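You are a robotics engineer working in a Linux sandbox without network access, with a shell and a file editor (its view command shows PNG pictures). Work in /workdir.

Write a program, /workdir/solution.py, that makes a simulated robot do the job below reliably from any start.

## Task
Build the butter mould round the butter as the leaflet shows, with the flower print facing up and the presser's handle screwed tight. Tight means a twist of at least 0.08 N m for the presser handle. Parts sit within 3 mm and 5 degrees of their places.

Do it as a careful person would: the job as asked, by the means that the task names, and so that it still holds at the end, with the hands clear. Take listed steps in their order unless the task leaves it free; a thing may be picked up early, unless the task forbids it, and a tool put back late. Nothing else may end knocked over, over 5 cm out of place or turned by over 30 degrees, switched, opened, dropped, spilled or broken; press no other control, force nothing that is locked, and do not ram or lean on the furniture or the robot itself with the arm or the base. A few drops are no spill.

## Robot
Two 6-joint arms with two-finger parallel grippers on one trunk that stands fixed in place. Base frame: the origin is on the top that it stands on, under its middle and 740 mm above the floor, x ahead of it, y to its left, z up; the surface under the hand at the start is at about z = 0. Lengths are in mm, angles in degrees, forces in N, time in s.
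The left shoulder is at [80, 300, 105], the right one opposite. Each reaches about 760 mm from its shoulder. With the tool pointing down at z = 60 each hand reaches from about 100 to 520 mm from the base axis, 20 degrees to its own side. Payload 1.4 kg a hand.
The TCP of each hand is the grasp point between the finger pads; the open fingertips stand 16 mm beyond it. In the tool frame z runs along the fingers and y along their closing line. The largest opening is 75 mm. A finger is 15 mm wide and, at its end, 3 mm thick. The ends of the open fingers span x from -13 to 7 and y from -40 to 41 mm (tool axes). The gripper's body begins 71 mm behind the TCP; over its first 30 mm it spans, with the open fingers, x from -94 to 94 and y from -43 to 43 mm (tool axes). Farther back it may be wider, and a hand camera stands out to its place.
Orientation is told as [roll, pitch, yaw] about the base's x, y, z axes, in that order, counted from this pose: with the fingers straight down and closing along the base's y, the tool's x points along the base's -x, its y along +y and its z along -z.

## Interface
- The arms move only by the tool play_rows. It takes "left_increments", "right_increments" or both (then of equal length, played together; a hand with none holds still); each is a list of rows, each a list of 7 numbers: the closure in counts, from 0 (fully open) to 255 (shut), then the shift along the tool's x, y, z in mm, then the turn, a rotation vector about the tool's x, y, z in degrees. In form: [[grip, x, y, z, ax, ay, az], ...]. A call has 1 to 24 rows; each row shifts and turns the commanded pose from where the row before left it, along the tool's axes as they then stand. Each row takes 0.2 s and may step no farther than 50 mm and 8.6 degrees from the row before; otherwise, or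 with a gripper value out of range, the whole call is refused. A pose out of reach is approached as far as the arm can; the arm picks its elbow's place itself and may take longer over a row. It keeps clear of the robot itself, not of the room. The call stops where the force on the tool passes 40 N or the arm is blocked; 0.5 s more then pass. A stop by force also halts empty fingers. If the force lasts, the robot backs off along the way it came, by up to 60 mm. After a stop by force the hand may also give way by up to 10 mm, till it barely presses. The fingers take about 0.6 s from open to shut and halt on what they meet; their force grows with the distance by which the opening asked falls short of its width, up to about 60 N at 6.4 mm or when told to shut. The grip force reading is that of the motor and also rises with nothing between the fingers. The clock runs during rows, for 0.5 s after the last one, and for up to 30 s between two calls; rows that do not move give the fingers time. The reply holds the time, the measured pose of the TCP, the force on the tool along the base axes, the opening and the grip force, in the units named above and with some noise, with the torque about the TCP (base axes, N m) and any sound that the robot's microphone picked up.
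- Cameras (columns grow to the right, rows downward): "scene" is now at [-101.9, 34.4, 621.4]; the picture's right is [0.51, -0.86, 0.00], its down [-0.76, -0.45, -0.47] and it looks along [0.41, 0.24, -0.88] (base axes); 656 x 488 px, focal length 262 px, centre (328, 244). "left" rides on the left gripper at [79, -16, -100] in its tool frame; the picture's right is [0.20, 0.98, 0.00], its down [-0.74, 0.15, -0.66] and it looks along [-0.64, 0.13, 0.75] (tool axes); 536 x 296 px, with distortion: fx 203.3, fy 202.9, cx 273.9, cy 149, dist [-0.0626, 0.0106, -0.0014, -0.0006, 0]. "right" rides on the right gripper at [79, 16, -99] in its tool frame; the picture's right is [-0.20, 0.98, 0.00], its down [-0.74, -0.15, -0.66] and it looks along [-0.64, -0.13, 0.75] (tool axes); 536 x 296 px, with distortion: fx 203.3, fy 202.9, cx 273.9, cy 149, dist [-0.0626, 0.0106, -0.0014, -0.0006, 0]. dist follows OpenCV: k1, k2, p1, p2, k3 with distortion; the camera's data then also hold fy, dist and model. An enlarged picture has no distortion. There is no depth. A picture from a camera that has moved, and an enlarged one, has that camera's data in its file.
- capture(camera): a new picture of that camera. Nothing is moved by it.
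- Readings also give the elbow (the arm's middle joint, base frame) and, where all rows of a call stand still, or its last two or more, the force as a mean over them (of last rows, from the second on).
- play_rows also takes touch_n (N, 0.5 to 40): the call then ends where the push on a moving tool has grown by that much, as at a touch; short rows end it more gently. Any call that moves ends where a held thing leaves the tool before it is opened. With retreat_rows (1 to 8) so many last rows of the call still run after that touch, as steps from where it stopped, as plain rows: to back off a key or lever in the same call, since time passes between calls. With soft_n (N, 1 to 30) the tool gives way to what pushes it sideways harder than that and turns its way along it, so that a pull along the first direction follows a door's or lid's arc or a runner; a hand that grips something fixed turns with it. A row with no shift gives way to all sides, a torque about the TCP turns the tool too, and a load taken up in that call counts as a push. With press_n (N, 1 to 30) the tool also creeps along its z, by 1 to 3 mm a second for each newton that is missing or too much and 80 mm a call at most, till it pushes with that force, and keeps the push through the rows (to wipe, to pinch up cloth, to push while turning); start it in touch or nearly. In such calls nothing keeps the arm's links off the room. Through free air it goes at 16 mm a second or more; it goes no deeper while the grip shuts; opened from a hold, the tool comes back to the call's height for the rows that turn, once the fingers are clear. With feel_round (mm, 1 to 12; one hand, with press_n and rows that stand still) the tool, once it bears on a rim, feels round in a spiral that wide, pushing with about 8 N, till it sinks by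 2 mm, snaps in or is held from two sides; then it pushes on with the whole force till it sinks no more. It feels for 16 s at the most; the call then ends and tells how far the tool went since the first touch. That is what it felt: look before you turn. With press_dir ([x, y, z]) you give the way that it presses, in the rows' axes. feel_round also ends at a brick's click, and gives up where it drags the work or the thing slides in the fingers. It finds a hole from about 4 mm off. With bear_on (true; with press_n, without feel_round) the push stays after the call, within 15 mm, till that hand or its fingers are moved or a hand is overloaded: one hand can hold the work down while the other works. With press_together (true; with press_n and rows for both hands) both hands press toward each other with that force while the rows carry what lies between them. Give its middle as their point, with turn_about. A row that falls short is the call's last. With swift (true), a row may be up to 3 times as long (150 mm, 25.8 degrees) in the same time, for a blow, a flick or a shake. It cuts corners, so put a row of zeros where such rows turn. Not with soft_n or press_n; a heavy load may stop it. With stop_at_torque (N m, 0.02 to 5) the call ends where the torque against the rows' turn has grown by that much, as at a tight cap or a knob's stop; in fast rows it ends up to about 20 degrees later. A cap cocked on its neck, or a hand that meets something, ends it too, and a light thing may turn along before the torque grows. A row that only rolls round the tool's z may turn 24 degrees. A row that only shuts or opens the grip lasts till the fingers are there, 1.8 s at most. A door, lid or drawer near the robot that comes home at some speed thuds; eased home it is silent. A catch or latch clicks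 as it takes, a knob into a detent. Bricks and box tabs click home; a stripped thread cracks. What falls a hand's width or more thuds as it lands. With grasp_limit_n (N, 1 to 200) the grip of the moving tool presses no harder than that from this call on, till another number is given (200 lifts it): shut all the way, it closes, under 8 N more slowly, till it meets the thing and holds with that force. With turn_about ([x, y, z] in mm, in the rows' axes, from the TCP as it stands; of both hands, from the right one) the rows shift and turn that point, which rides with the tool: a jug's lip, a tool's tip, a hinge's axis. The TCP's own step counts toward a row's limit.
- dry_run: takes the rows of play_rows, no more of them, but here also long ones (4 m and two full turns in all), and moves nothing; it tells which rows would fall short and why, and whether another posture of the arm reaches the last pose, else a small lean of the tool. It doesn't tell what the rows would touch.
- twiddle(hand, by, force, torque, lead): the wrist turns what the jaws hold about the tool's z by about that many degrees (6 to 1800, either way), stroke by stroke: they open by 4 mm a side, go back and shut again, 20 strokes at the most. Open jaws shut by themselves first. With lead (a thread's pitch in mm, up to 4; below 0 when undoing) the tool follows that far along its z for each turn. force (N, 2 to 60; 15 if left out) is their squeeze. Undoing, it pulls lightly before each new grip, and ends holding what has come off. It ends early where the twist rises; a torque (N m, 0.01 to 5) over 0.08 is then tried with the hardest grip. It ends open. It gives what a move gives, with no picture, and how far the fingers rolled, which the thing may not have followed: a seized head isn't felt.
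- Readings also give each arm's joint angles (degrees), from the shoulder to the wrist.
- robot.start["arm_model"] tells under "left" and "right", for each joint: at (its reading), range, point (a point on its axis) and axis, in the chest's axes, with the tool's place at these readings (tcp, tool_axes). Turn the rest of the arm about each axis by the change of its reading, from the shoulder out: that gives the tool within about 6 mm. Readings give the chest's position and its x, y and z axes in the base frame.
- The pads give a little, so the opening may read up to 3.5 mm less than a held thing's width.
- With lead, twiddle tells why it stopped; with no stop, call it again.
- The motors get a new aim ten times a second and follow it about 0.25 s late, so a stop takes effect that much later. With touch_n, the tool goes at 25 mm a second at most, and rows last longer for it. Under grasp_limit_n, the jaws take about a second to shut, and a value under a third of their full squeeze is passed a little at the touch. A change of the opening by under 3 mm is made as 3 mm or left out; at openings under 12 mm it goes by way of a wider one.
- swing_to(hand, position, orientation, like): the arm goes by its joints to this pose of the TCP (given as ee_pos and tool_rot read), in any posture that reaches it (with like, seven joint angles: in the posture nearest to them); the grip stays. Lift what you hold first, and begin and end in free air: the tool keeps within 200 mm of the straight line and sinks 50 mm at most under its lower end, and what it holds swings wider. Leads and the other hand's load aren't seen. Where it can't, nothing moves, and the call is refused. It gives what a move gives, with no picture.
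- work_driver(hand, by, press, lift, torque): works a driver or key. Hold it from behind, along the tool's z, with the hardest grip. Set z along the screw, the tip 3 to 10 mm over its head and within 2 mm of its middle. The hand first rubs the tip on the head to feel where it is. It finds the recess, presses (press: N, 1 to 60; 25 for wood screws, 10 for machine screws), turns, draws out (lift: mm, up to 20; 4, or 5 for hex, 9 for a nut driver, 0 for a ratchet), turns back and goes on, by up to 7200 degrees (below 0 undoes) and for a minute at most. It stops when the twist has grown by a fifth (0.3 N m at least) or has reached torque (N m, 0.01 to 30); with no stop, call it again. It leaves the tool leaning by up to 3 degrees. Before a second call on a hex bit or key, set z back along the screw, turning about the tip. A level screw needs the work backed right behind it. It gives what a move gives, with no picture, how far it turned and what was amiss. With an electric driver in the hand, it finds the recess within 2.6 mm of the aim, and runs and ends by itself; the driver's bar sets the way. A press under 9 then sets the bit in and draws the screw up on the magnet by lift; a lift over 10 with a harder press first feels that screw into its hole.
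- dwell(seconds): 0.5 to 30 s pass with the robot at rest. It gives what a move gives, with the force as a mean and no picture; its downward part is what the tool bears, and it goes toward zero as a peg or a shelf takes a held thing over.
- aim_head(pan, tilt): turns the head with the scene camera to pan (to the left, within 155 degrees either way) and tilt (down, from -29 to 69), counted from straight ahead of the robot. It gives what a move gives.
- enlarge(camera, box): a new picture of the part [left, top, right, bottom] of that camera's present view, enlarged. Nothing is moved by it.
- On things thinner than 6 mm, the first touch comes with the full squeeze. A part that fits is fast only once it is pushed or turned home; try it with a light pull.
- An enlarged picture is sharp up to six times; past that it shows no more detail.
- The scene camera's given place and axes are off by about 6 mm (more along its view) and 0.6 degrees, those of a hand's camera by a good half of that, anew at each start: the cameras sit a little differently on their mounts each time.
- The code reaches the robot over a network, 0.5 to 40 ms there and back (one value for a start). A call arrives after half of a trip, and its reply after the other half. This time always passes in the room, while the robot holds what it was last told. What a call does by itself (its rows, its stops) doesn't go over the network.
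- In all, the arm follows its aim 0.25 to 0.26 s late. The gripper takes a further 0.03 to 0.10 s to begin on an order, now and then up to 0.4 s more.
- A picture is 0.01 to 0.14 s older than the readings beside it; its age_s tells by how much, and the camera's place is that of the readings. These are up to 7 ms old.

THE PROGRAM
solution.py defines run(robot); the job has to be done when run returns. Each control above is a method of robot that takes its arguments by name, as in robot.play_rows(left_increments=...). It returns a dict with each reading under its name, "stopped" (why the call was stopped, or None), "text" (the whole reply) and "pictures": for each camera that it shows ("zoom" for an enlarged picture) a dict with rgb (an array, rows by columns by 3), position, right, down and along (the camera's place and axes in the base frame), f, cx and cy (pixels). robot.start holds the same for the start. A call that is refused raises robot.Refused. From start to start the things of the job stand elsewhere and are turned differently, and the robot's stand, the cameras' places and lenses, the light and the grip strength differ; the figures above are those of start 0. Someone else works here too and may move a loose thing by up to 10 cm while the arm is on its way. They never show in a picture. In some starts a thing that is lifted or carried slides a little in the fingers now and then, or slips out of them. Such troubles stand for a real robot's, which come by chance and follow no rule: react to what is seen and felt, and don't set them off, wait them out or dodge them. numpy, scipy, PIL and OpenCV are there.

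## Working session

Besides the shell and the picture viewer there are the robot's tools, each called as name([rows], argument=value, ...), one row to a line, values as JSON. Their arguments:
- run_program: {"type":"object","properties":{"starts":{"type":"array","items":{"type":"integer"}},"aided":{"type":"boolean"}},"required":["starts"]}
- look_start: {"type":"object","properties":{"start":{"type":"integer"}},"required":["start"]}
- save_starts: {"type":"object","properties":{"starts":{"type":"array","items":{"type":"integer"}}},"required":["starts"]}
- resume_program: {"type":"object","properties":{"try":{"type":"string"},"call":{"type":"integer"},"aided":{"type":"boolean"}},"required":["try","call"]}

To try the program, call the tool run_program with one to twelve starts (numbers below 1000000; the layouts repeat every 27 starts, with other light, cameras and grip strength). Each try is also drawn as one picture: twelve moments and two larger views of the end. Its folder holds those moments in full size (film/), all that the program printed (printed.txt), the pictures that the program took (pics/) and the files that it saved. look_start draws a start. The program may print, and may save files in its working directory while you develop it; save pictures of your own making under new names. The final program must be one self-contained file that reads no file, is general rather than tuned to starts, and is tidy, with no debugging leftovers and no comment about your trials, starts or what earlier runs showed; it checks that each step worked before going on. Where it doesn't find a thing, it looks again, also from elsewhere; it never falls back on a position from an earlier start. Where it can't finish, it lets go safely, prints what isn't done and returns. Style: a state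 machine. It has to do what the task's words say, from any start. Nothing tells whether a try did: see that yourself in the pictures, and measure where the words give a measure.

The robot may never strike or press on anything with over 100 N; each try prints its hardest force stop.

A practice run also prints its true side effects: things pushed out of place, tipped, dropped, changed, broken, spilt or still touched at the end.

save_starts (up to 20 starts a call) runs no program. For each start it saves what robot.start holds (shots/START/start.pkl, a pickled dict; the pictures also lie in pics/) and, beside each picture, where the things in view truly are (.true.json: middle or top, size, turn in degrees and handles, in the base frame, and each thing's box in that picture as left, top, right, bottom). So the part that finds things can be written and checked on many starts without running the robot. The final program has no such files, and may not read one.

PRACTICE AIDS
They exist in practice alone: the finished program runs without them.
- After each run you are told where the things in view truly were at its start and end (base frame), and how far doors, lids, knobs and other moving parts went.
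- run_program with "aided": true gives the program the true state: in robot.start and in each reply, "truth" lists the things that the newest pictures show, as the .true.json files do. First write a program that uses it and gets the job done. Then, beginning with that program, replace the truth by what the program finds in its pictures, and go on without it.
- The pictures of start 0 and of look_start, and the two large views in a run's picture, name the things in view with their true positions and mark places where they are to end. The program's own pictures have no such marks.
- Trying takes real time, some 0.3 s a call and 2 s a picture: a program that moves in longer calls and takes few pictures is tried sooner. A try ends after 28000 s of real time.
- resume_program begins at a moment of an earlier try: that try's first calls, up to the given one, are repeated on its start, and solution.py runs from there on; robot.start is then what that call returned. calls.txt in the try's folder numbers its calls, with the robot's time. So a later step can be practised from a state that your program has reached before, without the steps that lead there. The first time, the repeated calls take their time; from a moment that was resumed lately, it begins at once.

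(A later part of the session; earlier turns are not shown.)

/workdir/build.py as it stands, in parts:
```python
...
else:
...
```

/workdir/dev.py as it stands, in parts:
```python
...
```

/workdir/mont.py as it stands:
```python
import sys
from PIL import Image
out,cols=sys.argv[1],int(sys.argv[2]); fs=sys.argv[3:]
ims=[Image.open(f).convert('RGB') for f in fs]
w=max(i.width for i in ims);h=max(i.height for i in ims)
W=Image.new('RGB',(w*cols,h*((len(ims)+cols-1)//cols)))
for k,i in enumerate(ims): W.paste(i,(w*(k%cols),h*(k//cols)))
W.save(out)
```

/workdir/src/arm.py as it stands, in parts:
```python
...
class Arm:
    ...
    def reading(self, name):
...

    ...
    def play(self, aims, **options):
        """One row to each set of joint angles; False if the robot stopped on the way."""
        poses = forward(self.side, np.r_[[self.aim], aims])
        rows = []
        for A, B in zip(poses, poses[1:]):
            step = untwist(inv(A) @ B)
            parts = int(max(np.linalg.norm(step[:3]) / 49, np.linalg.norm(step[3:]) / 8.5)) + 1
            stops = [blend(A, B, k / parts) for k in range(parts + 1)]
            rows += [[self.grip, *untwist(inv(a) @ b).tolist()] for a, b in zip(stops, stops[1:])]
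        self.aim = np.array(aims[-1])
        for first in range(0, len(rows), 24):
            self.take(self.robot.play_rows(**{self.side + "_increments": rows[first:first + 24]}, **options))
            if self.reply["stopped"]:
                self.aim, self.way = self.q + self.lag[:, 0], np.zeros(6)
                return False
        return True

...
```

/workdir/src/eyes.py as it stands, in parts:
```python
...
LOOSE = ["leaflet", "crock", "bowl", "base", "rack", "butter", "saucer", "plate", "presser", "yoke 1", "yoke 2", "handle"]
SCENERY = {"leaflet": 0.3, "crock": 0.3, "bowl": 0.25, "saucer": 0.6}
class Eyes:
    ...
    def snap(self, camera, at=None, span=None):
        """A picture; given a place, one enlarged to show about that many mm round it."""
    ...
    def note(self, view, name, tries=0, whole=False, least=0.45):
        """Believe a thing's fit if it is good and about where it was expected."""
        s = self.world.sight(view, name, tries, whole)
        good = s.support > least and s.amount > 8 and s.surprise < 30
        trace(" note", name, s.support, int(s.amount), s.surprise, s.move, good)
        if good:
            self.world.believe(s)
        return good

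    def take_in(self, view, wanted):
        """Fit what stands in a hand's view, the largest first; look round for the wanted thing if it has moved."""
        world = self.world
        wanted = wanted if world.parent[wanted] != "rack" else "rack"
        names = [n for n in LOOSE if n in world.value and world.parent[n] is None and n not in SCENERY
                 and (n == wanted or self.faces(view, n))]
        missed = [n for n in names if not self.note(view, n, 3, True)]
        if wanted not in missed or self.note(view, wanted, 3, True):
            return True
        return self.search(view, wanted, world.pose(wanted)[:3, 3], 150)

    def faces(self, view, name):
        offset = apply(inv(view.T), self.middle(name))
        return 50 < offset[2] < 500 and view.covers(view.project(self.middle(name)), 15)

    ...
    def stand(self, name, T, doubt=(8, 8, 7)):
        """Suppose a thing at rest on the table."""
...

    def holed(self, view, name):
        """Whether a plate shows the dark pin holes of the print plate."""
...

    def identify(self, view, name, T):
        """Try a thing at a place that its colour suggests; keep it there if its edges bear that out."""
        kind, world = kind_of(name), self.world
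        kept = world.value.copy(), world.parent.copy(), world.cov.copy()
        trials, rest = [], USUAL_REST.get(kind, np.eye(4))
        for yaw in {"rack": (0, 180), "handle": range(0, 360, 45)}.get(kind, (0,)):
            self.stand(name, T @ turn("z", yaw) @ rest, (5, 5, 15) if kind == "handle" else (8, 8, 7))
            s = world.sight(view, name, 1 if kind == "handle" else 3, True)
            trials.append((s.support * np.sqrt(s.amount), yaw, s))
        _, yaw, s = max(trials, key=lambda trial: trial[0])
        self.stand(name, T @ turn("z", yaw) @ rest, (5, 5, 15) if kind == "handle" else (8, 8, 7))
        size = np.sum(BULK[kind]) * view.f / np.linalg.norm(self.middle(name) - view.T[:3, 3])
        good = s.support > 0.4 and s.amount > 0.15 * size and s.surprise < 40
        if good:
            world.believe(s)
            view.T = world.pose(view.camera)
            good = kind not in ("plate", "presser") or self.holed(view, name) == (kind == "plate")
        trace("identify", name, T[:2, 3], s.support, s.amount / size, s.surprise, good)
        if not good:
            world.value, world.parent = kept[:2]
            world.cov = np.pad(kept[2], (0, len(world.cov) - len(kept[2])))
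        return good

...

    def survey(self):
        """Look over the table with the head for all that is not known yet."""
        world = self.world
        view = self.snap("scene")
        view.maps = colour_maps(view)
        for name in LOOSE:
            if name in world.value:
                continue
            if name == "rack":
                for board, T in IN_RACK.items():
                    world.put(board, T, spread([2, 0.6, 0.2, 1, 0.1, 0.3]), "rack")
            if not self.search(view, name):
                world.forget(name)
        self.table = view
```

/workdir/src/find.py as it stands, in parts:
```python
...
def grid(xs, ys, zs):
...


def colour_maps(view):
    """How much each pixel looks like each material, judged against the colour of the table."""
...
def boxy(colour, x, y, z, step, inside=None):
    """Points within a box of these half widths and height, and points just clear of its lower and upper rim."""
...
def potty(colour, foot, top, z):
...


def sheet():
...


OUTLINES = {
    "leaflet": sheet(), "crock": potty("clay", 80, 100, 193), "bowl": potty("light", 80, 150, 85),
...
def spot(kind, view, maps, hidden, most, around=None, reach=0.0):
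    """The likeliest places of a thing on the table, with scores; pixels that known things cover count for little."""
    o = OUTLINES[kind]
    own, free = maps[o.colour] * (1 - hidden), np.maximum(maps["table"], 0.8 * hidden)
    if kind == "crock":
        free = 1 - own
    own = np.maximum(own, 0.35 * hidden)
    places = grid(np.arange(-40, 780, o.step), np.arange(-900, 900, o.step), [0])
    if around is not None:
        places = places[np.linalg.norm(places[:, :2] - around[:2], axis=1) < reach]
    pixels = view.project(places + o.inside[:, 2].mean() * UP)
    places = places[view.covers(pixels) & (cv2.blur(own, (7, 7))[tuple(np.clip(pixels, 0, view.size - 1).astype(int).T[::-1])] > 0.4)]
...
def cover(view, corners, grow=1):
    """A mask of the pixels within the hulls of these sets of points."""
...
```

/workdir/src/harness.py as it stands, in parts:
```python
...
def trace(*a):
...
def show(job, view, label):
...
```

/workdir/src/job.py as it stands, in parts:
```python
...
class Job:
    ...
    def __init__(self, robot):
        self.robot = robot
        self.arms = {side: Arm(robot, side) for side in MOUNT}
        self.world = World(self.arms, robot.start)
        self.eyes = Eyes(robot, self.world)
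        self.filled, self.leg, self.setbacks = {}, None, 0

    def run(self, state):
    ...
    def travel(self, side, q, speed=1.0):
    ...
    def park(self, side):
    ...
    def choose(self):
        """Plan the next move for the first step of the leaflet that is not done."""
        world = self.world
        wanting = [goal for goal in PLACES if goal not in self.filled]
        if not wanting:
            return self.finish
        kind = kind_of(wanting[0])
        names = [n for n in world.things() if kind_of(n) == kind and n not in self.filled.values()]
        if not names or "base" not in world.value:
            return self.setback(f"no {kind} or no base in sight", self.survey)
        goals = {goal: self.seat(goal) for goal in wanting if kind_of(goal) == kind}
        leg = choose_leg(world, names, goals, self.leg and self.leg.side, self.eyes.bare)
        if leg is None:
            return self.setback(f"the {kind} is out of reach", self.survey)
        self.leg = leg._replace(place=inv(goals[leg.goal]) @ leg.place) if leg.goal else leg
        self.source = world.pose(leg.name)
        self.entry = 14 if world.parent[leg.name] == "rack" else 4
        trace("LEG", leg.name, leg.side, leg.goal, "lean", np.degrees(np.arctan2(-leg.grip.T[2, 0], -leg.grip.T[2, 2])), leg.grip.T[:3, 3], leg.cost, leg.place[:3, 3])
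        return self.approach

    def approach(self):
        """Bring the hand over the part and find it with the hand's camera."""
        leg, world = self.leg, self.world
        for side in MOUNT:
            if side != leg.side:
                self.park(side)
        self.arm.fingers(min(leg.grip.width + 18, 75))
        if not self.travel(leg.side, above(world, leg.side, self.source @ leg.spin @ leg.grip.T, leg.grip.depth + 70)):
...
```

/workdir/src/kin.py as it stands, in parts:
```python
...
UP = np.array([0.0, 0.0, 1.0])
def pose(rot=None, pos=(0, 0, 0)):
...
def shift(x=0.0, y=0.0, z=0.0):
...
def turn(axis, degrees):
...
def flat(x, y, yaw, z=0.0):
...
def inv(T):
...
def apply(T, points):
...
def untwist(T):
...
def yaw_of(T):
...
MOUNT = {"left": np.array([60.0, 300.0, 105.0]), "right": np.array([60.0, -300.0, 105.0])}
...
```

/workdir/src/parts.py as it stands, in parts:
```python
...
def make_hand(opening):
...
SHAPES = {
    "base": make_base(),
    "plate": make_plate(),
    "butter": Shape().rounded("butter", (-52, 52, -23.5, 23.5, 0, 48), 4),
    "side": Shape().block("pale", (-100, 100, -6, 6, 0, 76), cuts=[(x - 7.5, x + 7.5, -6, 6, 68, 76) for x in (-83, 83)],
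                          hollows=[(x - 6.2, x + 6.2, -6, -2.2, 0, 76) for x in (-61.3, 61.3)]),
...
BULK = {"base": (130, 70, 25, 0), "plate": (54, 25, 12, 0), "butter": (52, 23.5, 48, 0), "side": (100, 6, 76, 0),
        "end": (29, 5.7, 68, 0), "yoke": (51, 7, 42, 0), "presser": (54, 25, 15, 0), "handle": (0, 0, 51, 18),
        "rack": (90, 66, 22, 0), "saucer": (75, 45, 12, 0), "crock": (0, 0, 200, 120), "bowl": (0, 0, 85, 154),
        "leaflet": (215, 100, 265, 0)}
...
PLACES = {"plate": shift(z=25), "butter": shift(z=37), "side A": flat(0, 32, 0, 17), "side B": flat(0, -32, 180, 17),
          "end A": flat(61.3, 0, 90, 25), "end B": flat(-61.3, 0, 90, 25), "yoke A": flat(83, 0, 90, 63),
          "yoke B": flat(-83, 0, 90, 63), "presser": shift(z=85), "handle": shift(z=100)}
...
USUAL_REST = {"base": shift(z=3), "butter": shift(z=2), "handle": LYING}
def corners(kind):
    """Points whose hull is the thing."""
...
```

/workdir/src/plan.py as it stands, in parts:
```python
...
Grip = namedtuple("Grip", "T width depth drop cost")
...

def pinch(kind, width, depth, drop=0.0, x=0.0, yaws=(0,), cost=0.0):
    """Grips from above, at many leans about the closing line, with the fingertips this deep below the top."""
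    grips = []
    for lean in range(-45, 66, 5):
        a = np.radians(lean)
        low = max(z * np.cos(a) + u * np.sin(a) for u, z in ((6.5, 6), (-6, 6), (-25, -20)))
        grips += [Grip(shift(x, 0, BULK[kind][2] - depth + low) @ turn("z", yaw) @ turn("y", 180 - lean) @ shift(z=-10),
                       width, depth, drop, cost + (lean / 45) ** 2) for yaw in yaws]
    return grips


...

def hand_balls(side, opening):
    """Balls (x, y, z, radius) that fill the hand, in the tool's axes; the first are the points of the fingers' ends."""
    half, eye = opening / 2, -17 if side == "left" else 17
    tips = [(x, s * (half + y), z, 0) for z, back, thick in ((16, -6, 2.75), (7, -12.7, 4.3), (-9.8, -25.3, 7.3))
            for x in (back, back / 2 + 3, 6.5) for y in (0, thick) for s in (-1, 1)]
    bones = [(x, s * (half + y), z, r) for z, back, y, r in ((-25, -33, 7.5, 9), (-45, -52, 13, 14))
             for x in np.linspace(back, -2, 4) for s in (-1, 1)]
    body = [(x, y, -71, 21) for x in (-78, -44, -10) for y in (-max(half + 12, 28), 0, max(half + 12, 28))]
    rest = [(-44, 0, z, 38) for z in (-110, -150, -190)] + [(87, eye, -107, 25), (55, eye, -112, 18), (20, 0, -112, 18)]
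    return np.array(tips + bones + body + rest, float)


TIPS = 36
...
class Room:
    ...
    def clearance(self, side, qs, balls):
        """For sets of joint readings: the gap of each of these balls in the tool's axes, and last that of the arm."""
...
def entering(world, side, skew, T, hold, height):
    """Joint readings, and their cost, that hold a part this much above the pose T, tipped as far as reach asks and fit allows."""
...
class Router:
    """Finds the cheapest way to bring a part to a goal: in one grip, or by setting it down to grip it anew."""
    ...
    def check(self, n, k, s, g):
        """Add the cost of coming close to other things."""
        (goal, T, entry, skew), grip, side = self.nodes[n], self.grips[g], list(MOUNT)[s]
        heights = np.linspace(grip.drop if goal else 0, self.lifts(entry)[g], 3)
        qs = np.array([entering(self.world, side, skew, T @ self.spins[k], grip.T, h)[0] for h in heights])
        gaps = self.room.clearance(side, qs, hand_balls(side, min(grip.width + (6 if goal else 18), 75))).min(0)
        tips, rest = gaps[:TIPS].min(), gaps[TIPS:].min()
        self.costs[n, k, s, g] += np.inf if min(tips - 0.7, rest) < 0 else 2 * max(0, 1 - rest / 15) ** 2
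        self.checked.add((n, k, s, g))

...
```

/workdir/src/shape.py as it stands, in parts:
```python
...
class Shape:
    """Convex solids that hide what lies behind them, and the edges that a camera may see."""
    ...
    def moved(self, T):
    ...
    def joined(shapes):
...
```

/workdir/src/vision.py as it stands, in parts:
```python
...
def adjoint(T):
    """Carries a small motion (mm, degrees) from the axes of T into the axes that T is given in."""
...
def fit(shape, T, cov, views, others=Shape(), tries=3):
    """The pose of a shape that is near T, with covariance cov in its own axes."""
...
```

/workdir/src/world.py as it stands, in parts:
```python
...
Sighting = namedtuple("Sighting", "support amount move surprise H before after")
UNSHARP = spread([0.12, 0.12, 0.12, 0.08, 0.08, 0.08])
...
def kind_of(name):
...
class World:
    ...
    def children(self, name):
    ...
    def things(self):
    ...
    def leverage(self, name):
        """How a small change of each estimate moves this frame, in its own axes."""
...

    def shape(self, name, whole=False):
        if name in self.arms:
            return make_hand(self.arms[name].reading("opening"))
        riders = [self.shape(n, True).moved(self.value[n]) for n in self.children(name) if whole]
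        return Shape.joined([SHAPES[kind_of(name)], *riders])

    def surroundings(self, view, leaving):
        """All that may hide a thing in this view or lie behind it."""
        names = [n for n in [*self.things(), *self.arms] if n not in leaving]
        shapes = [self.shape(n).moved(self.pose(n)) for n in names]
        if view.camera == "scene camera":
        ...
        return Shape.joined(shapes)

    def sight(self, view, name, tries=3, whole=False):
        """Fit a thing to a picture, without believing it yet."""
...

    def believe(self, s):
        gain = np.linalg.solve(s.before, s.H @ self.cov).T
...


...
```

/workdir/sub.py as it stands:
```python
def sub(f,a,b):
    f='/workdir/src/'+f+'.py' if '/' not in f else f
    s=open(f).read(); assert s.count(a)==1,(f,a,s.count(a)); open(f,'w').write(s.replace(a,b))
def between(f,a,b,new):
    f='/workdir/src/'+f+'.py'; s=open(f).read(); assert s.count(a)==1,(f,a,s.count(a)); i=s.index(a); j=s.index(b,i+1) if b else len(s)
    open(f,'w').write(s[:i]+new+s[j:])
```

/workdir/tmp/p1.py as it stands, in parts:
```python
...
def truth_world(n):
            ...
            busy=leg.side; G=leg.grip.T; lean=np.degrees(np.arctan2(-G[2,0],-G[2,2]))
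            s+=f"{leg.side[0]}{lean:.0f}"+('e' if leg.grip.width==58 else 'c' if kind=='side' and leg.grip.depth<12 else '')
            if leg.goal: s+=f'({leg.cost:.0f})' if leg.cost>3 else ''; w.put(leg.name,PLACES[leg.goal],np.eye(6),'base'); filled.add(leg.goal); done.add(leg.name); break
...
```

```bash
cd /workdir && cat > tmp/p2.py <<'E'
import sys; sys.argv=sys.argv[:1]
exec(open('tmp/p1.py').read().split("if __name__")[0])
for n in (1,11,0):
    w=truth_world(n); T=w.pose('plate'); print(n,T[:2,3],yaw_of(T))
    r=Router(w,'plate',{'plate':w.pose('base')@PLACES['plate']})
    for k,s,g in np.argwhere(np.isfinite(r.costs[0])):
        grip=r.grips[g]; side=list(MOUNT)[s]
        qs=np.array([entering(w,side,r.nodes[0].skew,T@r.spins[k],grip.T,h)[0] for h in (0,14)])
        gaps=r.room.clearance(side,qs,hand_balls(side,68)).min(0)
        print('  ',side,k,g*5-45,'%.1f'%r.costs[0,k,s,g],qs[0].round(0),gaps[:TIPS].min().round(),gaps[TIPS:].min().round(),gaps[TIPS:].argmin())
E
python3 tmp/p2.py
```

```text
1 [ 182. -327.] -25.000000000000004
   right 0 -40 0.9 [-19.  25. 121.  74.   4.   4.] 2.0 -49.0 31
   right 0 -35 1.0 [-19.  20. 124.  71.   3.   5.] 2.0 -32.0 31
   right 0 -30 1.5 [-19.  15. 127.  68.   3.   5.] 2.0 -16.0 31
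   right 0 -25 3.3 [-18.  10. 130.  66.   3.   6.] 2.0 -1.0 31
11 [  91. -433.] -4.0
   right 0 -40 7.6 [-40.  17. 132.  67. -20. -31.] -0.0 -1.0 16
   right 1 20 3.4 [-72. -19. 144.  66. -17. 113.] -0.0 16.0 16
0 [ 83. 105.] -102.0
   left 0 -40 1.9 [-91.  37. 101.  81.   7.   8.] 2.0 -44.0 16
   left 0 -35 0.8 [-91.  32. 105.  78.   6.   9.] 2.0 -49.0 16
   left 0 -30 0.5 [-91.  27. 108.  74.   6.  10.] 2.0 -39.0 16
   left 0 -25 0.3 [-90.  23. 112.  70.   5.  11.] 2.0 -35.0 16
   left 0 -20 0.3 [-90.  18. 116.  66.   4.  12.] 2.0 -32.0 16
   left 0 -15 0.3 [-89.  13. 120.  62.   3.  13.] 2.0 -27.0 16
   left 0 -10 0.3 [-88.   8. 124.  58.   2.  13.] 2.0 -22.0 16
   left 0 -5 0.4 [-88.   3. 128.  54.   1.  14.] 2.0 -16.0 16
   left 0 0 0.7 [-87.  -2. 131.  50.  -0.  15.] 2.0 -10.0 16
   left 0 5 1.6 [-86.  -7. 135.  47.  -1.  16.] 2.0 -3.0 16
   left 0 10 5.2 [-81. -11. 138.  45.  -7.  20.] -0.0 8.0 16
   right 1 -10 8.8 [85. 56. 49. 85.  2.  7.] 2.0 -13.0 31
   right 1 -5 0.4 [86. 49. 60. 76.  1.  8.] 2.0 -0.0 31
   right 1 0 0.2 [86. 43. 70. 67. -0.  8.] 2.0 6.0 28
   right 1 5 0.1 [86. 37. 78. 59. -1.  8.] 2.0 0.0 28
   right 1 10 0.1 [86. 32. 86. 52. -1.  8.] 2.0 -4.0 28
   right 1 15 0.1 [87. 28. 93. 44. -2.  9.] 2.0 -8.0 28
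   right 1 20 0.1 [ 87.  23. 100.  36.  -3.   9.] 2.0 -10.0 28
   right 1 25 0.2 [ 88.  19. 107.  29.  -4.   9.] 2.0 -11.0 28
   right 1 30 0.3 [ 88.  16. 113.  21.  -5.   9.] 2.0 -16.0 28
   right 1 35 0.4 [ 88.  13. 120.  13.  -6.   9.] 2.0 -28.0 28
   right 1 40 0.5 [ 89.  10. 126.   5.  -7.   8.] 2.0 -27.0 28
   right 1 45 0.6 [ 89.   8. 131.  -4.  -8.   8.] 2.0 -26.0 28
```

```bash
cd /workdir && python3 - <<'E'
from sub import *
between('plan','def pinch(','def hand_balls','''def pinch(kind, width, depth, drop=0.0, xs=(0,), yaws=(0,), cost=0.0):
    """Grips from above, at many leans about the closing line, with the fingertips this deep below the top."""
    grips = []
    for lean in range(-45, 66, 5):
        a = np.radians(lean)
        low = max(z * np.cos(a) + u * np.sin(a) for u, z in ((6.5, 6), (-6, 6), (-25, -20)))
        grips += [Grip(shift(x, 0, BULK[kind][2] - depth + low) @ turn("z", yaw) @ turn("y", 180 - lean) @ shift(z=-10),
                       width, depth, drop, cost + (lean / 45) ** 2) for x in xs for yaw in yaws]
    return grips


GRIPS = {
    "plate": pinch("plate", 50, 9.5) + pinch("plate", 50, 9.5, xs=(-42, 42), cost=1.0),
    "butter": pinch("butter", 47, 32) + pinch("butter", 47, 32, xs=(-18, 18), cost=3.0),
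    "side": pinch("side", 12, 10.5, 4.5, yaws=(0, 180), cost=0.5) + pinch("side", 12, 20, 1, (-75, 75), (0, 180)),
    "end": pinch("end", 11.4, 11, 5) + pinch("end", 58, 12, 14, yaws=(90,), cost=1.5),
    "yoke": pinch("yoke", 14, 12, 1) + pinch("yoke", 14, 12, 3, (-40, 40), cost=1.0),
    "presser": pinch("presser", 50, 10, 5) + pinch("presser", 50, 10, 5, (-42, 42), cost=1.0),
    "handle": [Grip(shift(z=35) @ turn("y", 180 - lean) @ shift(z=-6), 36, 26, 0, (lean / 120) ** 2) for lean in range(-130, 131, 5)],
}


''')
sub('/workdir/tmp/p1.py',"+('e' if","+('o' if kind not in('side','handle') and abs(G[0,3])>12 else '')+('e' if")
E
(python3 tmp/p1.py $(seq 0 13) > tmp/o1.txt & python3 tmp/p1.py $(seq 14 26) > tmp/o2.txt; wait); cat tmp/o1.txt tmp/o2.txt | grep 'NONE\|[0-9]o\|(' 
```

```text
0 pl:l-10o(5) bu:l10 si:l15 si:l5>l10 en:l25 en:l25e yo:l15 yo:l-35o(6) pr:l15 ha:l50>l15 2s
1 pl:NONE bu:l20 si:l15 si:l15 en:l20 en:l25 yo:l15 yo:l20 pr:l25 ha:r-65>l-45>l15 2s
2 pl:l10 bu:l30 si:l0 si:l-15 en:l20 en:l30 yo:l15 yo:l40 pr:r-25>l20 ha:r-40>l20(3) 2s
3 pl:l15 bu:l20 si:l30 si:r30 en:r30 en:r50 yo:l20 yo:? pr:r15 ha:r-45>r20(3) 2s
8 pl:l10 bu:l15 si:l15 si:l25>l10 en:l35 en:l30e yo:l40 yo:l-40(5) pr:l15 ha:r-40>l25(4) 2s
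10 pl:r0 bu:r-5 si:r20 si:r0 en:r-20 en:r25 yo:r-15 yo:l40o(5) pr:r10 ha:r75>r50>r10 4s
11 pl:r-30o>r-15 bu:r10 si:r30 si:l-10>r15 en:l40 en:l45 yo:l35 yo:r10 pr:r10 ha:r-45>r10 2s
12 pl:l5 bu:l15 si:l10 si:l10>l5 en:l15e en:l20e yo:l5 yo:l-15(3) pr:l15 ha:l-40>l15 2s
14 pl:r-25 bu:r10 si:r25 si:r10c(5) en:r20 en:r25 yo:r20 yo:l-10>r20 pr:r20 ha:r-40>r15 2s
17 pl:l-5 bu:l-10 si:l35 si:l0(4) en:l20 en:l25 yo:l20 yo:l20o pr:l-5 ha:r-45>l20 2s
21 pl:r-5o bu:r-15 si:l10 si:l20 en:r30 en:r50 yo:l15 yo:l45(4) pr:r-15 ha:r50>l15 3s
22 pl:l10 bu:r-15 si:l10 si:l5 en:r45 en:l-25 yo:l-15 yo:l-30(5) pr:r-25o(4) ha:r-45>l20(4) 2s
23 pl:l5 bu:l15 si:l10 si:l10>l5 en:l20e en:l25e yo:l20 yo:l35(5) pr:l15 ha:r-85>r-40>l15 3s
```

```bash
cd /workdir && cat > tmp/p2.py <<'E'
import sys; sys.argv=sys.argv[:1]
exec(open('tmp/p1.py').read().split("if __name__")[0])
for n in (1,):
    w=truth_world(n); T=w.pose('plate'); print([(m,w.pose(m)[:2,3].round().tolist(),round(yaw_of(w.pose(m)))) for m in w.things()])
    r=Router(w,'plate',{'plate':w.pose('base')@PLACES['plate']})
    for k,s,g in np.argwhere(np.isfinite(r.costs[0])):
        grip=r.grips[g]; side=list(MOUNT)[s]
        qs=np.array([entering(w,side,r.nodes[0].skew,T@r.spins[k],grip.T,h)[0] for h in (0,14)])
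        gaps=r.room.clearance(side,qs,hand_balls(side,68)).min(0)
        print('  ',side,k,grip.T[0,3].round(),np.degrees(np.arctan2(-grip.T[2,0],-grip.T[2,2])).round(),'%.1f'%r.costs[0,k,s,g],qs[0].round(0),gaps[:TIPS].min().round(),gaps[TIPS:].min().round(),gaps[TIPS:].argmin())
E
python3 tmp/p2.py
```

```text
[('base', [309.0, 75.0], -98), ('plate', [182.0, -327.0], -25), ('butter', [238.0, -162.0], -111), ('yoke 1', [345.0, 550.0], -39), ('yoke 2', [517.0, 483.0], -12), ('presser', [115.0, 10.0], 73), ('handle', [381.0, -93.0], -53), ('bowl', [444.0, -456.0], -105), ('saucer', [238.0, -162.0], -111), ('leaflet', [586.0, -85.0], 79), ('rack', [371.0, 353.0], -99), ('side 1', [416.0, 346.0], -99), ('side 2', [371.0, 353.0], -99), ('end 1', [333.0, 407.0], -99), ('end 2', [318.0, 314.0], -99)]
   right 0 6.0 -40.0 0.9 [-19.  25. 121.  74.   4.   4.] 2.0 -49.0 31
   right 0 6.0 -35.0 1.0 [-19.  20. 124.  71.   3.   5.] 2.0 -32.0 31
   right 0 5.0 -30.0 1.5 [-19.  15. 127.  68.   3.   5.] 2.0 -16.0 31
   right 0 4.0 -25.0 3.3 [-18.  10. 130.  66.   3.   6.] 2.0 -1.0 31
   right 0 48.0 -40.0 1.5 [-20.  32. 109.  78.   3.   4.] 2.0 -49.0 31
   right 0 48.0 -35.0 1.2 [-20.  27. 113.  75.   3.   4.] 2.0 -39.0 25
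   right 0 47.0 -30.0 1.0 [-20.  22. 116.  71.   3.   5.] 2.0 -33.0 17
   right 0 46.0 -25.0 0.9 [-19.  18. 119.  68.   2.   5.] 2.0 -30.0 17
   right 0 45.0 -20.0 1.0 [-19.  13. 123.  65.   2.   5.] 2.0 -26.0 17
   right 0 45.0 -15.0 1.1 [-19.   7. 126.  61.   2.   6.] 2.0 -21.0 17
   right 0 44.0 -10.0 1.6 [-19.   2. 130.  58.   1.   6.] 2.0 -16.0 17
   right 0 43.0 -5.0 3.5 [-18.  -3. 134.  54.   1.   7.] 2.0 -10.0 17
   left 1 48.0 -40.0 4.0 [-95.  75.  26.  63.  37. 115.] -4.0 -55.0 21
   left 1 48.0 -35.0 4.3 [-94.  74.  25.  64.  31. 115.] -4.0 -58.0 21
```

```bash
cd /workdir && python3 - <<'E'
from sub import *
sub('plan','''pinch("plate", 50, 9.5, xs=(-42, 42), cost=1.0)''','''pinch("plate", 50, 9.5, xs=(-42, -21, 21, 42), cost=1.0)''')
sub('plan','''pinch("presser", 50, 10, 5, (-42, 42), cost=1.0)''','''pinch("presser", 50, 10, 5, (-42, -21, 21, 42), cost=1.0)''')
E
python3 tmp/p2.py | tail -22 | grep right; python3 mont.py tmp/a.png 1 shots/1/pics/000_scene.png
```

```text
   right 0 6.0 -40.0 0.9 [-19.  25. 121.  74.   4.   4.] 2.0 -49.0 31
   right 0 6.0 -35.0 1.0 [-19.  20. 124.  71.   3.   5.] 2.0 -32.0 31
   right 0 5.0 -30.0 1.5 [-19.  15. 127.  68.   3.   5.] 2.0 -16.0 31
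   right 0 4.0 -25.0 3.3 [-18.  10. 130.  66.   3.   6.] 2.0 -1.0 31
   right 0 -15.0 -40.0 2.9 [-19.  21. 127.  72.   4.   5.] 2.0 -49.0 31
   right 0 27.0 -40.0 1.3 [-20.  28. 115.  76.   3.   4.] 2.0 -49.0 31
   right 0 48.0 -40.0 1.5 [-20.  32. 109.  78.   3.   4.] 2.0 -49.0 31
   right 0 -15.0 -35.0 6.8 [-16.  17. 129.  70.   2.   9.] -0.0 -33.0 31
   right 0 27.0 -35.0 1.1 [-19.  24. 118.  73.   3.   5.] 2.0 -32.0 31
   right 0 48.0 -35.0 1.2 [-20.  27. 113.  75.   3.   4.] 2.0 -39.0 25
   right 0 26.0 -30.0 1.1 [-19.  19. 122.  70.   3.   5.] 2.0 -18.0 25
   right 0 47.0 -30.0 1.0 [-20.  22. 116.  71.   3.   5.] 2.0 -33.0 17
   right 0 25.0 -25.0 1.3 [-19.  14. 125.  67.   3.   5.] 2.0 -9.0 17
   right 0 46.0 -25.0 0.9 [-19.  18. 119.  68.   2.   5.] 2.0 -30.0 17
   right 0 24.0 -20.0 1.6 [-19.   8. 128.  64.   2.   6.] 2.0 -5.0 17
   right 0 45.0 -20.0 1.0 [-19.  13. 123.  65.   2.   5.] 2.0 -26.0 17
   right 0 24.0 -15.0 3.1 [-18.   3. 131.  61.   2.   6.] 2.0 -0.0 17
   right 0 45.0 -15.0 1.1 [-19.   7. 126.  61.   2.   6.] 2.0 -21.0 17
   right 0 44.0 -10.0 1.6 [-19.   2. 130.  58.   1.   6.] 2.0 -16.0 17
   right 0 43.0 -5.0 3.5 [-18.  -3. 134.  54.   1.   7.] 2.0 -10.0 17
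```

View /workdir/tmp/a.png

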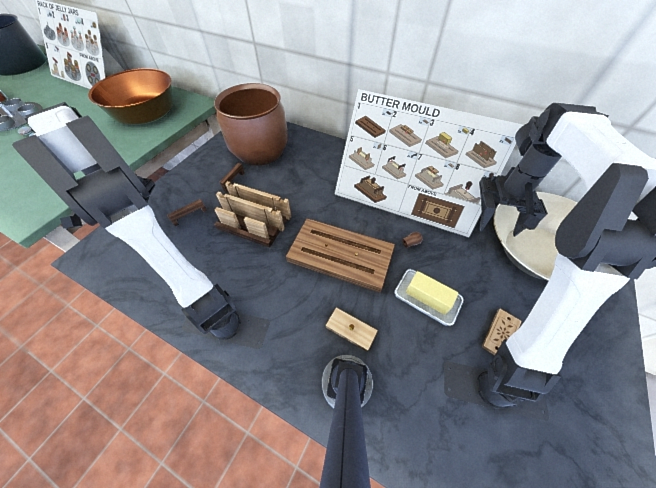

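```bash
cd /workdir && python3 - <<'E'
from sub import *
sub('plan','''np.inf if min(tips - 0.7, rest) < 0 else 2 * max(0, 1 - rest / 15) ** 2''','''np.inf if tips < 0.7 or rest < -6 else 2 * max(0, 1 - rest / 15) ** 2 + max(0, -rest)''')
sub('arm','''            if self.reply["stopped"]:
''','''            if self.reply["stopped"] or "out of reach" in self.reply["text"]:
''')
between('world','    def shape(self, name, whole','    def surroundings','''    def shape(self, name):
        return make_hand(self.arms[name].reading("opening")) if name in self.arms else SHAPES[kind_of(name)]

''')
between('world','    def sight(','    def believe','''    def sight(self, view, name, tries=3, along=()):
        """Fit a thing, and others along with it as one piece, to a picture, without believing it yet."""
        view.T, T = self.pose(view.camera), self.pose(name)
        H = self.leverage(name) - adjoint(inv(T) @ view.T) @ self.leverage(view.camera)
        before = H @ self.cov @ H.T + UNSHARP
        shape = Shape.joined([self.shape(name), *(self.shape(n).moved(inv(T) @ self.pose(n)) for n in along)])
        found = fit(shape, T, before, [view], self.surroundings(view, [name, *along]), tries)
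        move = untwist(inv(T) @ found.T)
        return Sighting(found.support, found.amount, move, move @ np.linalg.solve(before, move), H, before, found.cov)

''')
sub('eyes','s = self.world.sight(view, name, tries, whole)','s = self.world.sight(view, name, tries, self.world.children(name) if whole else ())')
between('eyes','    def take_in(','    def faces','''    def in_view(self, view):
        """The things on the table that a hand's camera faces, the largest first."""
        world = self.world
        return [n for n in LOOSE if n in world.value and world.parent[n] is None and n not in SCENERY and self.faces(view, n)]

    def true_up(self, view):
        """Learn how far an arm's readings are off from all things in view together, so that no moved one misleads."""
        world, names = self.world, self.in_view(view)
        if names:
            s = world.sight(view, names[0], 4, names[1:] + [child for n in names for child in world.children(n)])
            trace("true_up", names, s.support, int(s.amount), s.surprise, s.move)
            if s.support > 0.3 and s.amount > 40:
                world.believe(s._replace(after=s.after + 0.02 * s.before))
                return sum(self.note(view, n, 1, True) for n in names) > 0
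        return False

    def take_in(self, view, wanted):
        """Fit what stands in a hand's view; look round for the wanted thing if it is not where it was."""
        world = self.world
        wanted = "rack" if world.parent[wanted] == "rack" else wanted
        for name in self.in_view(view):
            if name != wanted:
                self.note(view, name, 3, True)
        if self.note(view, wanted, 3, True):
            return True
        T = world.pose(wanted)
        self.stand(wanted, T, (14, 14, 8))
        return self.note(view, wanted, 4, True, 0.55) or self.search(view, wanted, [levelled(kind_of(wanted), T)], T[:3, 3], 150)

''')
between('eyes','    def identify(','    def survey','''    def identify(self, view, name, T, rest):
        """Try a thing at a place that its colour suggests; keep it there if its edges bear that out."""
        kind, world = kind_of(name), self.world
        kept = world.value.copy(), world.parent.copy(), world.cov.copy()
        stubby = np.ptp(apply(rest, corners(kind))[:, :2], axis=0).max() < 80
        trials, doubt = [], (5, 5, 15) if stubby else (8, 8, 7)
        for yaw in range(0, 360, 45 if stubby else 180 if kind in ("rack", "side", "yoke") else 360):
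            self.stand(name, T @ turn("z", yaw) @ rest, doubt)
            trials.append((world.sight(view, name, 1 if stubby else 3, world.children(name)), yaw))
        s, yaw = max(trials, key=lambda trial: trial[0].support * np.sqrt(trial[0].amount))
        self.stand(name, T @ turn("z", yaw) @ rest, doubt)
        size = np.sum(BULK[kind]) * view.f / np.linalg.norm(self.middle(name) - view.T[:3, 3])
        good = s.support > 0.4 and s.amount > 0.15 * size and s.surprise < 40
        if good:
            world.believe(s)
            view.T = world.pose(view.camera)
            good = kind not in ("plate", "presser") or self.holed(view, name) == (kind == "plate")
        trace("identify", name, T[:2, 3], s.support, s.amount / size, s.surprise, good)
        if not good:
            world.value, world.parent = kept[:2]
            world.cov = np.pad(kept[2], (0, len(world.cov) - len(kept[2])))
        return good

    def search(self, view, name, rests, around=None, reach=0.0):
        """Find a thing that rests in one of these ways, anywhere on the table in this view or within reach of a place."""
        kind, world = kind_of(name), self.world
        leaving = [name, *world.children(name)]
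        hidden = cover(view, [apply(world.pose(n), corners(kind_of(n))) for n in world.things()
                              if n not in leaving and (kind_of(n), kind) != ("saucer", "butter")])
        if not hasattr(view, "maps"):
            view.maps = colour_maps(view)
        spots = [(*found, rest) for rest in rests for found in spot(kind, outline(kind, rest), view, hidden, 4, around, reach)]
        for score, T, rest in sorted(spots, key=lambda found: -found[0]):
            if score < SCENERY.get(kind, 0.3):
                break
            if kind in SCENERY:
                self.stand(name, T)
                return True
            close = self.snap("scene", T[:3, 3] + 20 * UP, 2.2 * BULK[kind][0] + 90) if view.camera == "scene camera" else view
            if self.identify(close, name, T, rest):
                return True
        return False

''')
sub('eyes','if not self.search(view, name):','if not self.search(view, name, [USUAL_REST.get(kind_of(name), np.eye(4))]):')
between('find','OUTLINES = {','    own, free','''def outline(kind, rest):
    """What to look for where a thing rests this way."""
    if kind in OUTLINES and (rest[2, 2] > 0.9) != (kind == "handle"):
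        return OUTLINES[kind]
    x, y, z = np.ptp(apply(rest, corners(kind)), axis=0)
    return boxy("dark" if kind in ("yoke", "handle") else "yellow" if kind == "butter" else "wood", x / 2, y / 2, z, 6)


OUTLINES = {
    "leaflet": sheet(), "crock": potty("clay", 80, 100, 193), "bowl": potty("light", 80, 150, 85),
    "base": boxy("wood", 130, 70, 25, 12), "rack": boxy("wood", 97, 58, 80, 12),
    "butter": boxy("yellow", 52, 23.5, 48, 7), "saucer": boxy("white", 75, 45, 10, 9),
    "plate": boxy("pale", 54, 25, 12, 7), "presser": boxy("pale", 54, 25, 15, 7),
    "yoke": boxy("dark", 51, 7, 42, 5, np.r_[grid(np.linspace(-45, 45, 8), [0], [27, 38]), grid([-45, 45], [0], [6, 16])]),
    "handle": boxy("dark", 24, 16, 32, 5, grid([-18, -6, 6, 18], [-9, 0, 9], [17])),
}


def spot(kind, o, view, hidden, most, around=None, reach=0.0):
    """The likeliest places of an outline on the table, with scores; pixels that known things cover count for little."""
    maps = view.maps
''')
open('src/parts.py','a').write('''

def levelled(kind, T):
    """The pose T brought over the origin, with the thing's longer way along x."""
    points = apply(T, corners(kind))[:, :2]
    middle = points.mean(0)
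    x, y = np.linalg.svd(points - middle, full_matrices=False)[2][0]
    return inv(flat(*middle, np.degrees(np.arctan2(y, x)))) @ T
''')
sub('job','''        self.filled, self.leg, self.setbacks = {}, None, 0
''','''        self.filled, self.trued, self.leg, self.setbacks = {}, set(), None, 0
''')
sub('job','''        return self.approach

    def approach(self):
        """Bring the hand over the part and find it with the hand's camera."""
        leg, world = self.leg, self.world
        for side in MOUNT:
            if side != leg.side:
                self.park(side)
''','''        self.park(next(side for side in MOUNT if side != leg.side))
        return self.approach if leg.side in self.trued else self.true_up

    def true_up(self):
        """Before an arm's first work, look over the table with its camera to learn how far its readings are off."""
        side, world = self.leg.side, self.world
        offsets = [world.pose(n)[:2, 3] - MOUNT[side][:2] for n in ("base", "rack", self.leg.name) if n in world.value]
        for x, y in sorted(offsets, key=lambda offset: np.linalg.norm(offset) > 550):
            if self.travel(side, np.array([np.clip(np.degrees(np.arctan2(y, x)), -60, 60), -15, 105, 80, 0, 0])):
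                view = self.eyes.snap(side)
                good = self.eyes.true_up(view)
                show(self, view, "true up")
                if good:
                    break
        self.trued.add(side)
        return self.approach

    def approach(self):
        """Bring the hand over the part and find it with the hand's camera."""
        leg, world = self.leg, self.world
''')
sub('harness','''            snd =''','''            if "out of reach" in r.get("text", ""): trace("STOPPED reach", r["text"].split("out of reach")[1][:150].replace("\\n", " "))
            snd =''')
E
python3 build.py dev
```

```text
1710 lines
```

run_program(starts=[0,3,1,9])

```text
start 0: the program ran to its end; ended at 334 s after 173 calls; force stops 0; side effects: bm side0 is still touched; picture: runs/013_start0/film.png
truly, at the start (base frame, mm): butter mould base middle [431.0, 371.0, 18.0], turned -9.0 degrees; flower print plate middle [83.0, 105.0, 6.0], turned -102.0 degrees; chilled butter block middle [480.0, 195.0, 24.0], turned -103.0 degrees; grooved side board middle [220.0, 466.0, 46.0], turned -122.0 degrees; end board middle [118.0, 475.0, 42.0], turned -32.0 degrees; clamping yoke middle [367.0, 770.0, 21.0], turned 70.0 degrees; grooved side board middle [181.0, 490.0, 46.0], turned -122.0 degrees; end board middle [167.0, 554.0, 42.0], turned -32.0 degrees; clamping yoke middle [242.0, 655.0, 21.0], turned -59.0 degrees; presser plate middle [168.0, -52.0, 15.0], turned 24.0 degrees; presser handle middle [343.0, -37.0, 17.0], turned -58.0 degrees; milk setting bowl middle [538.0, -160.0, 42.0], turned -94.0 degrees; butter saucer middle [311.0, 88.0, 6.0], turned -94.0 degrees; leaflet middle [682.0, 300.0, 133.0], turned -94.0 degrees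; board rack middle [181.0, 490.0, 11.0], turned -122.0 degrees
truly, at the end (base frame, mm): butter mould base middle [431.0, 371.0, 18.0], turned -9.0 degrees; chilled butter block middle [432.0, 372.0, 64.0], turned -9.0 degrees; grooved side board middle [420.0, 341.0, 65.0], turned 171.0 degrees; end board middle [118.0, 475.0, 42.0], turned -32.0 degrees; clamping yoke middle [367.0, 770.0, 21.0], turned 70.0 degrees; grooved side board middle [181.0, 490.0, 46.0], turned -122.0 degrees; end board middle [167.0, 554.0, 42.0], turned -32.0 degrees; clamping yoke middle [242.0, 655.0, 21.0], turned -59.0 degrees; presser plate middle [168.0, -52.0, 15.0], turned 24.0 degrees; presser handle middle [343.0, -37.0, 17.0], turned -58.0 degrees; leaflet middle [682.0, 300.0, 133.0], turned -94.0 degrees; butter saucer middle [311.0, 88.0, 6.0], turned -94.0 degrees; board rack middle [181.0, 490.0, 11.0], turned -122.0 degrees
Not done: the side 1 does not go in

start 3: the program ran to its end; ended at 49 s after 30 calls; force stops 0; side effects: none; picture: runs/013_start3/film.png
truly, at the start (base frame, mm): butter mould base middle [398.0, -45.0, 18.0], turned -11.0 degrees; flower print plate middle [119.0, -172.0, 6.0], turned 173.0 degrees; chilled butter block middle [194.0, 60.0, 24.0], turned 63.0 degrees; grooved side board middle [461.0, 156.0, 46.0], turned -114.0 degrees; end board middle [358.0, 150.0, 42.0], turned -24.0 degrees; clamping yoke middle [418.0, 333.0, 21.0], turned -71.0 degrees; grooved side board middle [419.0, 175.0, 46.0], turned -114.0 degrees; end board middle [396.0, 236.0, 42.0], turned -24.0 degrees; presser plate middle [160.0, -415.0, 15.0], turned 62.0 degrees; presser handle middle [348.0, -429.0, 17.0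], turned -117.0 degrees; butter saucer middle [333.0, -264.0, 6.0], turned -91.0 degrees; board rack middle [419.0, 175.0, 11.0], turned -114.0 degrees; cream crock middle [606.0, 449.0, 97.0], turned -91.0 degrees; milk setting bowl middle [573.0, -500.0, 42.0], turned -91.0 degrees; leaflet middle [655.0, -58.0, 133.0], turned -92.0 degrees
truly, at the end (base frame, mm): butter mould base middle [398.0, -45.0, 18.0], turned -11.0 degrees; flower print plate middle [119.0, -172.0, 6.0], turned 173.0 degrees; chilled butter block middle [194.0, 60.0, 24.0], turned 63.0 degrees; grooved side board middle [461.0, 156.0, 46.0], turned -114.0 degrees; end board middle [358.0, 150.0, 42.0], turned -24.0 degrees; clamping yoke middle [418.0, 333.0, 21.0], turned -71.0 degrees; grooved side board middle [419.0, 175.0, 46.0], turned -114.0 degrees; end board middle [396.0, 236.0, 42.0], turned -24.0 degrees; clamping yoke middle [191.0, 431.0, 21.0], turned 107.0 degrees; presser plate middle [160.0, -415.0, 15.0], turned 62.0 degrees; presser handle middle [348.0, -429.0, 17.0], turned -117.0 degrees; butter saucer middle [333.0, -264.0, 6.0], turned -91.0 degrees
Not done: no way down to the part

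start 1: the program ran to its end; ended at 34 s after 24 calls; force stops 0; side effects: none; picture: runs/013_start1/film.png
truly, at the start (base frame, mm): butter mould base middle [309.0, 75.0, 18.0], turned -98.0 degrees; flower print plate middle [182.0, -327.0, 6.0], turned -25.0 degrees; chilled butter block middle [238.0, -162.0, 28.0], turned -111.0 degrees; grooved side board middle [416.0, 346.0, 46.0], turned -99.0 degrees; end board middle [318.0, 314.0, 42.0], turned -9.0 degrees; clamping yoke middle [345.0, 550.0, 21.0], turned -129.0 degrees; grooved side board middle [371.0, 353.0, 46.0], turned -99.0 degrees; end board middle [333.0, 406.0, 42.0], turned -9.0 degrees; clamping yoke middle [517.0, 483.0, 21.0], turned -102.0 degrees; presser plate middle [115.0, 10.0, 15.0], turned 73.0 degrees; presser handle middle [396.0, -113.0, 17.0], turned 37.0 degrees; milk setting bowl middle [444.0, -456.0, 42.0], turned -105.0 degrees; butter saucer middle [238.0, -162.0, 6.0], turned -111.0 degrees; leaflet middle [586.0, -85.0, 133.0], turned -101.0 degrees; board rack middle [371.0, 353.0, 11.0], turned -99.0 degrees
truly, at the end (base frame, mm): butter mould base middle [309.0, 75.0, 18.0], turned -98.0 degrees; flower print plate middle [182.0, -327.0, 6.0], turned -25.0 degrees; chilled butter block middle [238.0, -162.0, 28.0], turned -111.0 degrees; grooved side board middle [416.0, 346.0, 46.0], turned -99.0 degrees; end board middle [318.0, 314.0, 42.0], turned -9.0 degrees; clamping yoke middle [345.0, 550.0, 21.0], turned -129.0 degrees; grooved side board middle [371.0, 353.0, 46.0], turned -99.0 degrees; end board middle [333.0, 406.0, 42.0], turned -9.0 degrees; clamping yoke middle [517.0, 483.0, 21.0], turned -102.0 degrees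; presser plate middle [115.0, 10.0, 15.0], turned 73.0 degrees; presser handle middle [396.0, -113.0, 17.0], turned 37.0 degrees
Not done: the plate is out of reach

start 9: the program ran to its end; ended at 160 s after 131 calls; force stops 0; side effects: none; picture: runs/013_start9/film.png
truly, at the start (base frame, mm): butter mould base middle [420.0, -217.0, 18.0], turned -89.0 degrees; flower print plate middle [280.0, -700.0, 6.0], turned 57.0 degrees; chilled butter block middle [233.0, -198.0, 24.0], turned -69.0 degrees; grooved side board middle [200.0, 59.0, 46.0], turned -52.0 degrees; end board middle [156.0, -35.0, 42.0], turned 38.0 degrees; clamping yoke middle [418.0, 142.0, 21.0], turned -174.0 degrees; grooved side board middle [163.0, 31.0, 46.0], turned -52.0 degrees; end board middle [98.0, 40.0, 42.0], turned 38.0 degrees; clamping yoke middle [316.0, 124.0, 21.0], turned -6.0 degrees; presser plate middle [177.0, -556.0, 15.0], turned -69.0 degrees; presser handle middle [390.0, -689.0, 17.0], turned 26.0 degrees; butter saucer middle [346.0, -479.0, 6.0], turned -87.0 degrees; leaflet middle [649.0, -256.0, 133.0], turned -98.0 degrees; cream crock middle [567.0, 253.0, 97.0], turned -87.0 degrees; board rack middle [163.0, 31.0, 11.0], turned -52.0 degrees
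truly, at the end (base frame, mm): butter mould base middle [420.0, -217.0, 18.0], turned -89.0 degrees; chilled butter block middle [420.0, -217.0, 64.0], turned 90.0 degrees; grooved side board middle [228.0, 71.0, 23.0], turned -52.0 degrees; end board middle [156.0, -35.0, 42.0], turned 38.0 degrees; clamping yoke middle [418.0, 142.0, 21.0], turned -174.0 degrees; grooved side board middle [388.0, -217.0, 58.0], turned 91.0 degrees; end board middle [98.0, 39.0, 42.0], turned 38.0 degrees; clamping yoke middle [316.0, 124.0, 21.0], turned -6.0 degrees; presser plate middle [177.0, -556.0, 15.0], turned -69.0 degrees; presser handle middle [390.0, -689.0, 17.0], turned 26.0 degrees; board rack middle [163.0, 30.0, 11.0], turned -52.0 degrees; cream crock middle [567.0, 253.0, 97.0], turned -87.0 degrees
Not done: lost the side 1
```

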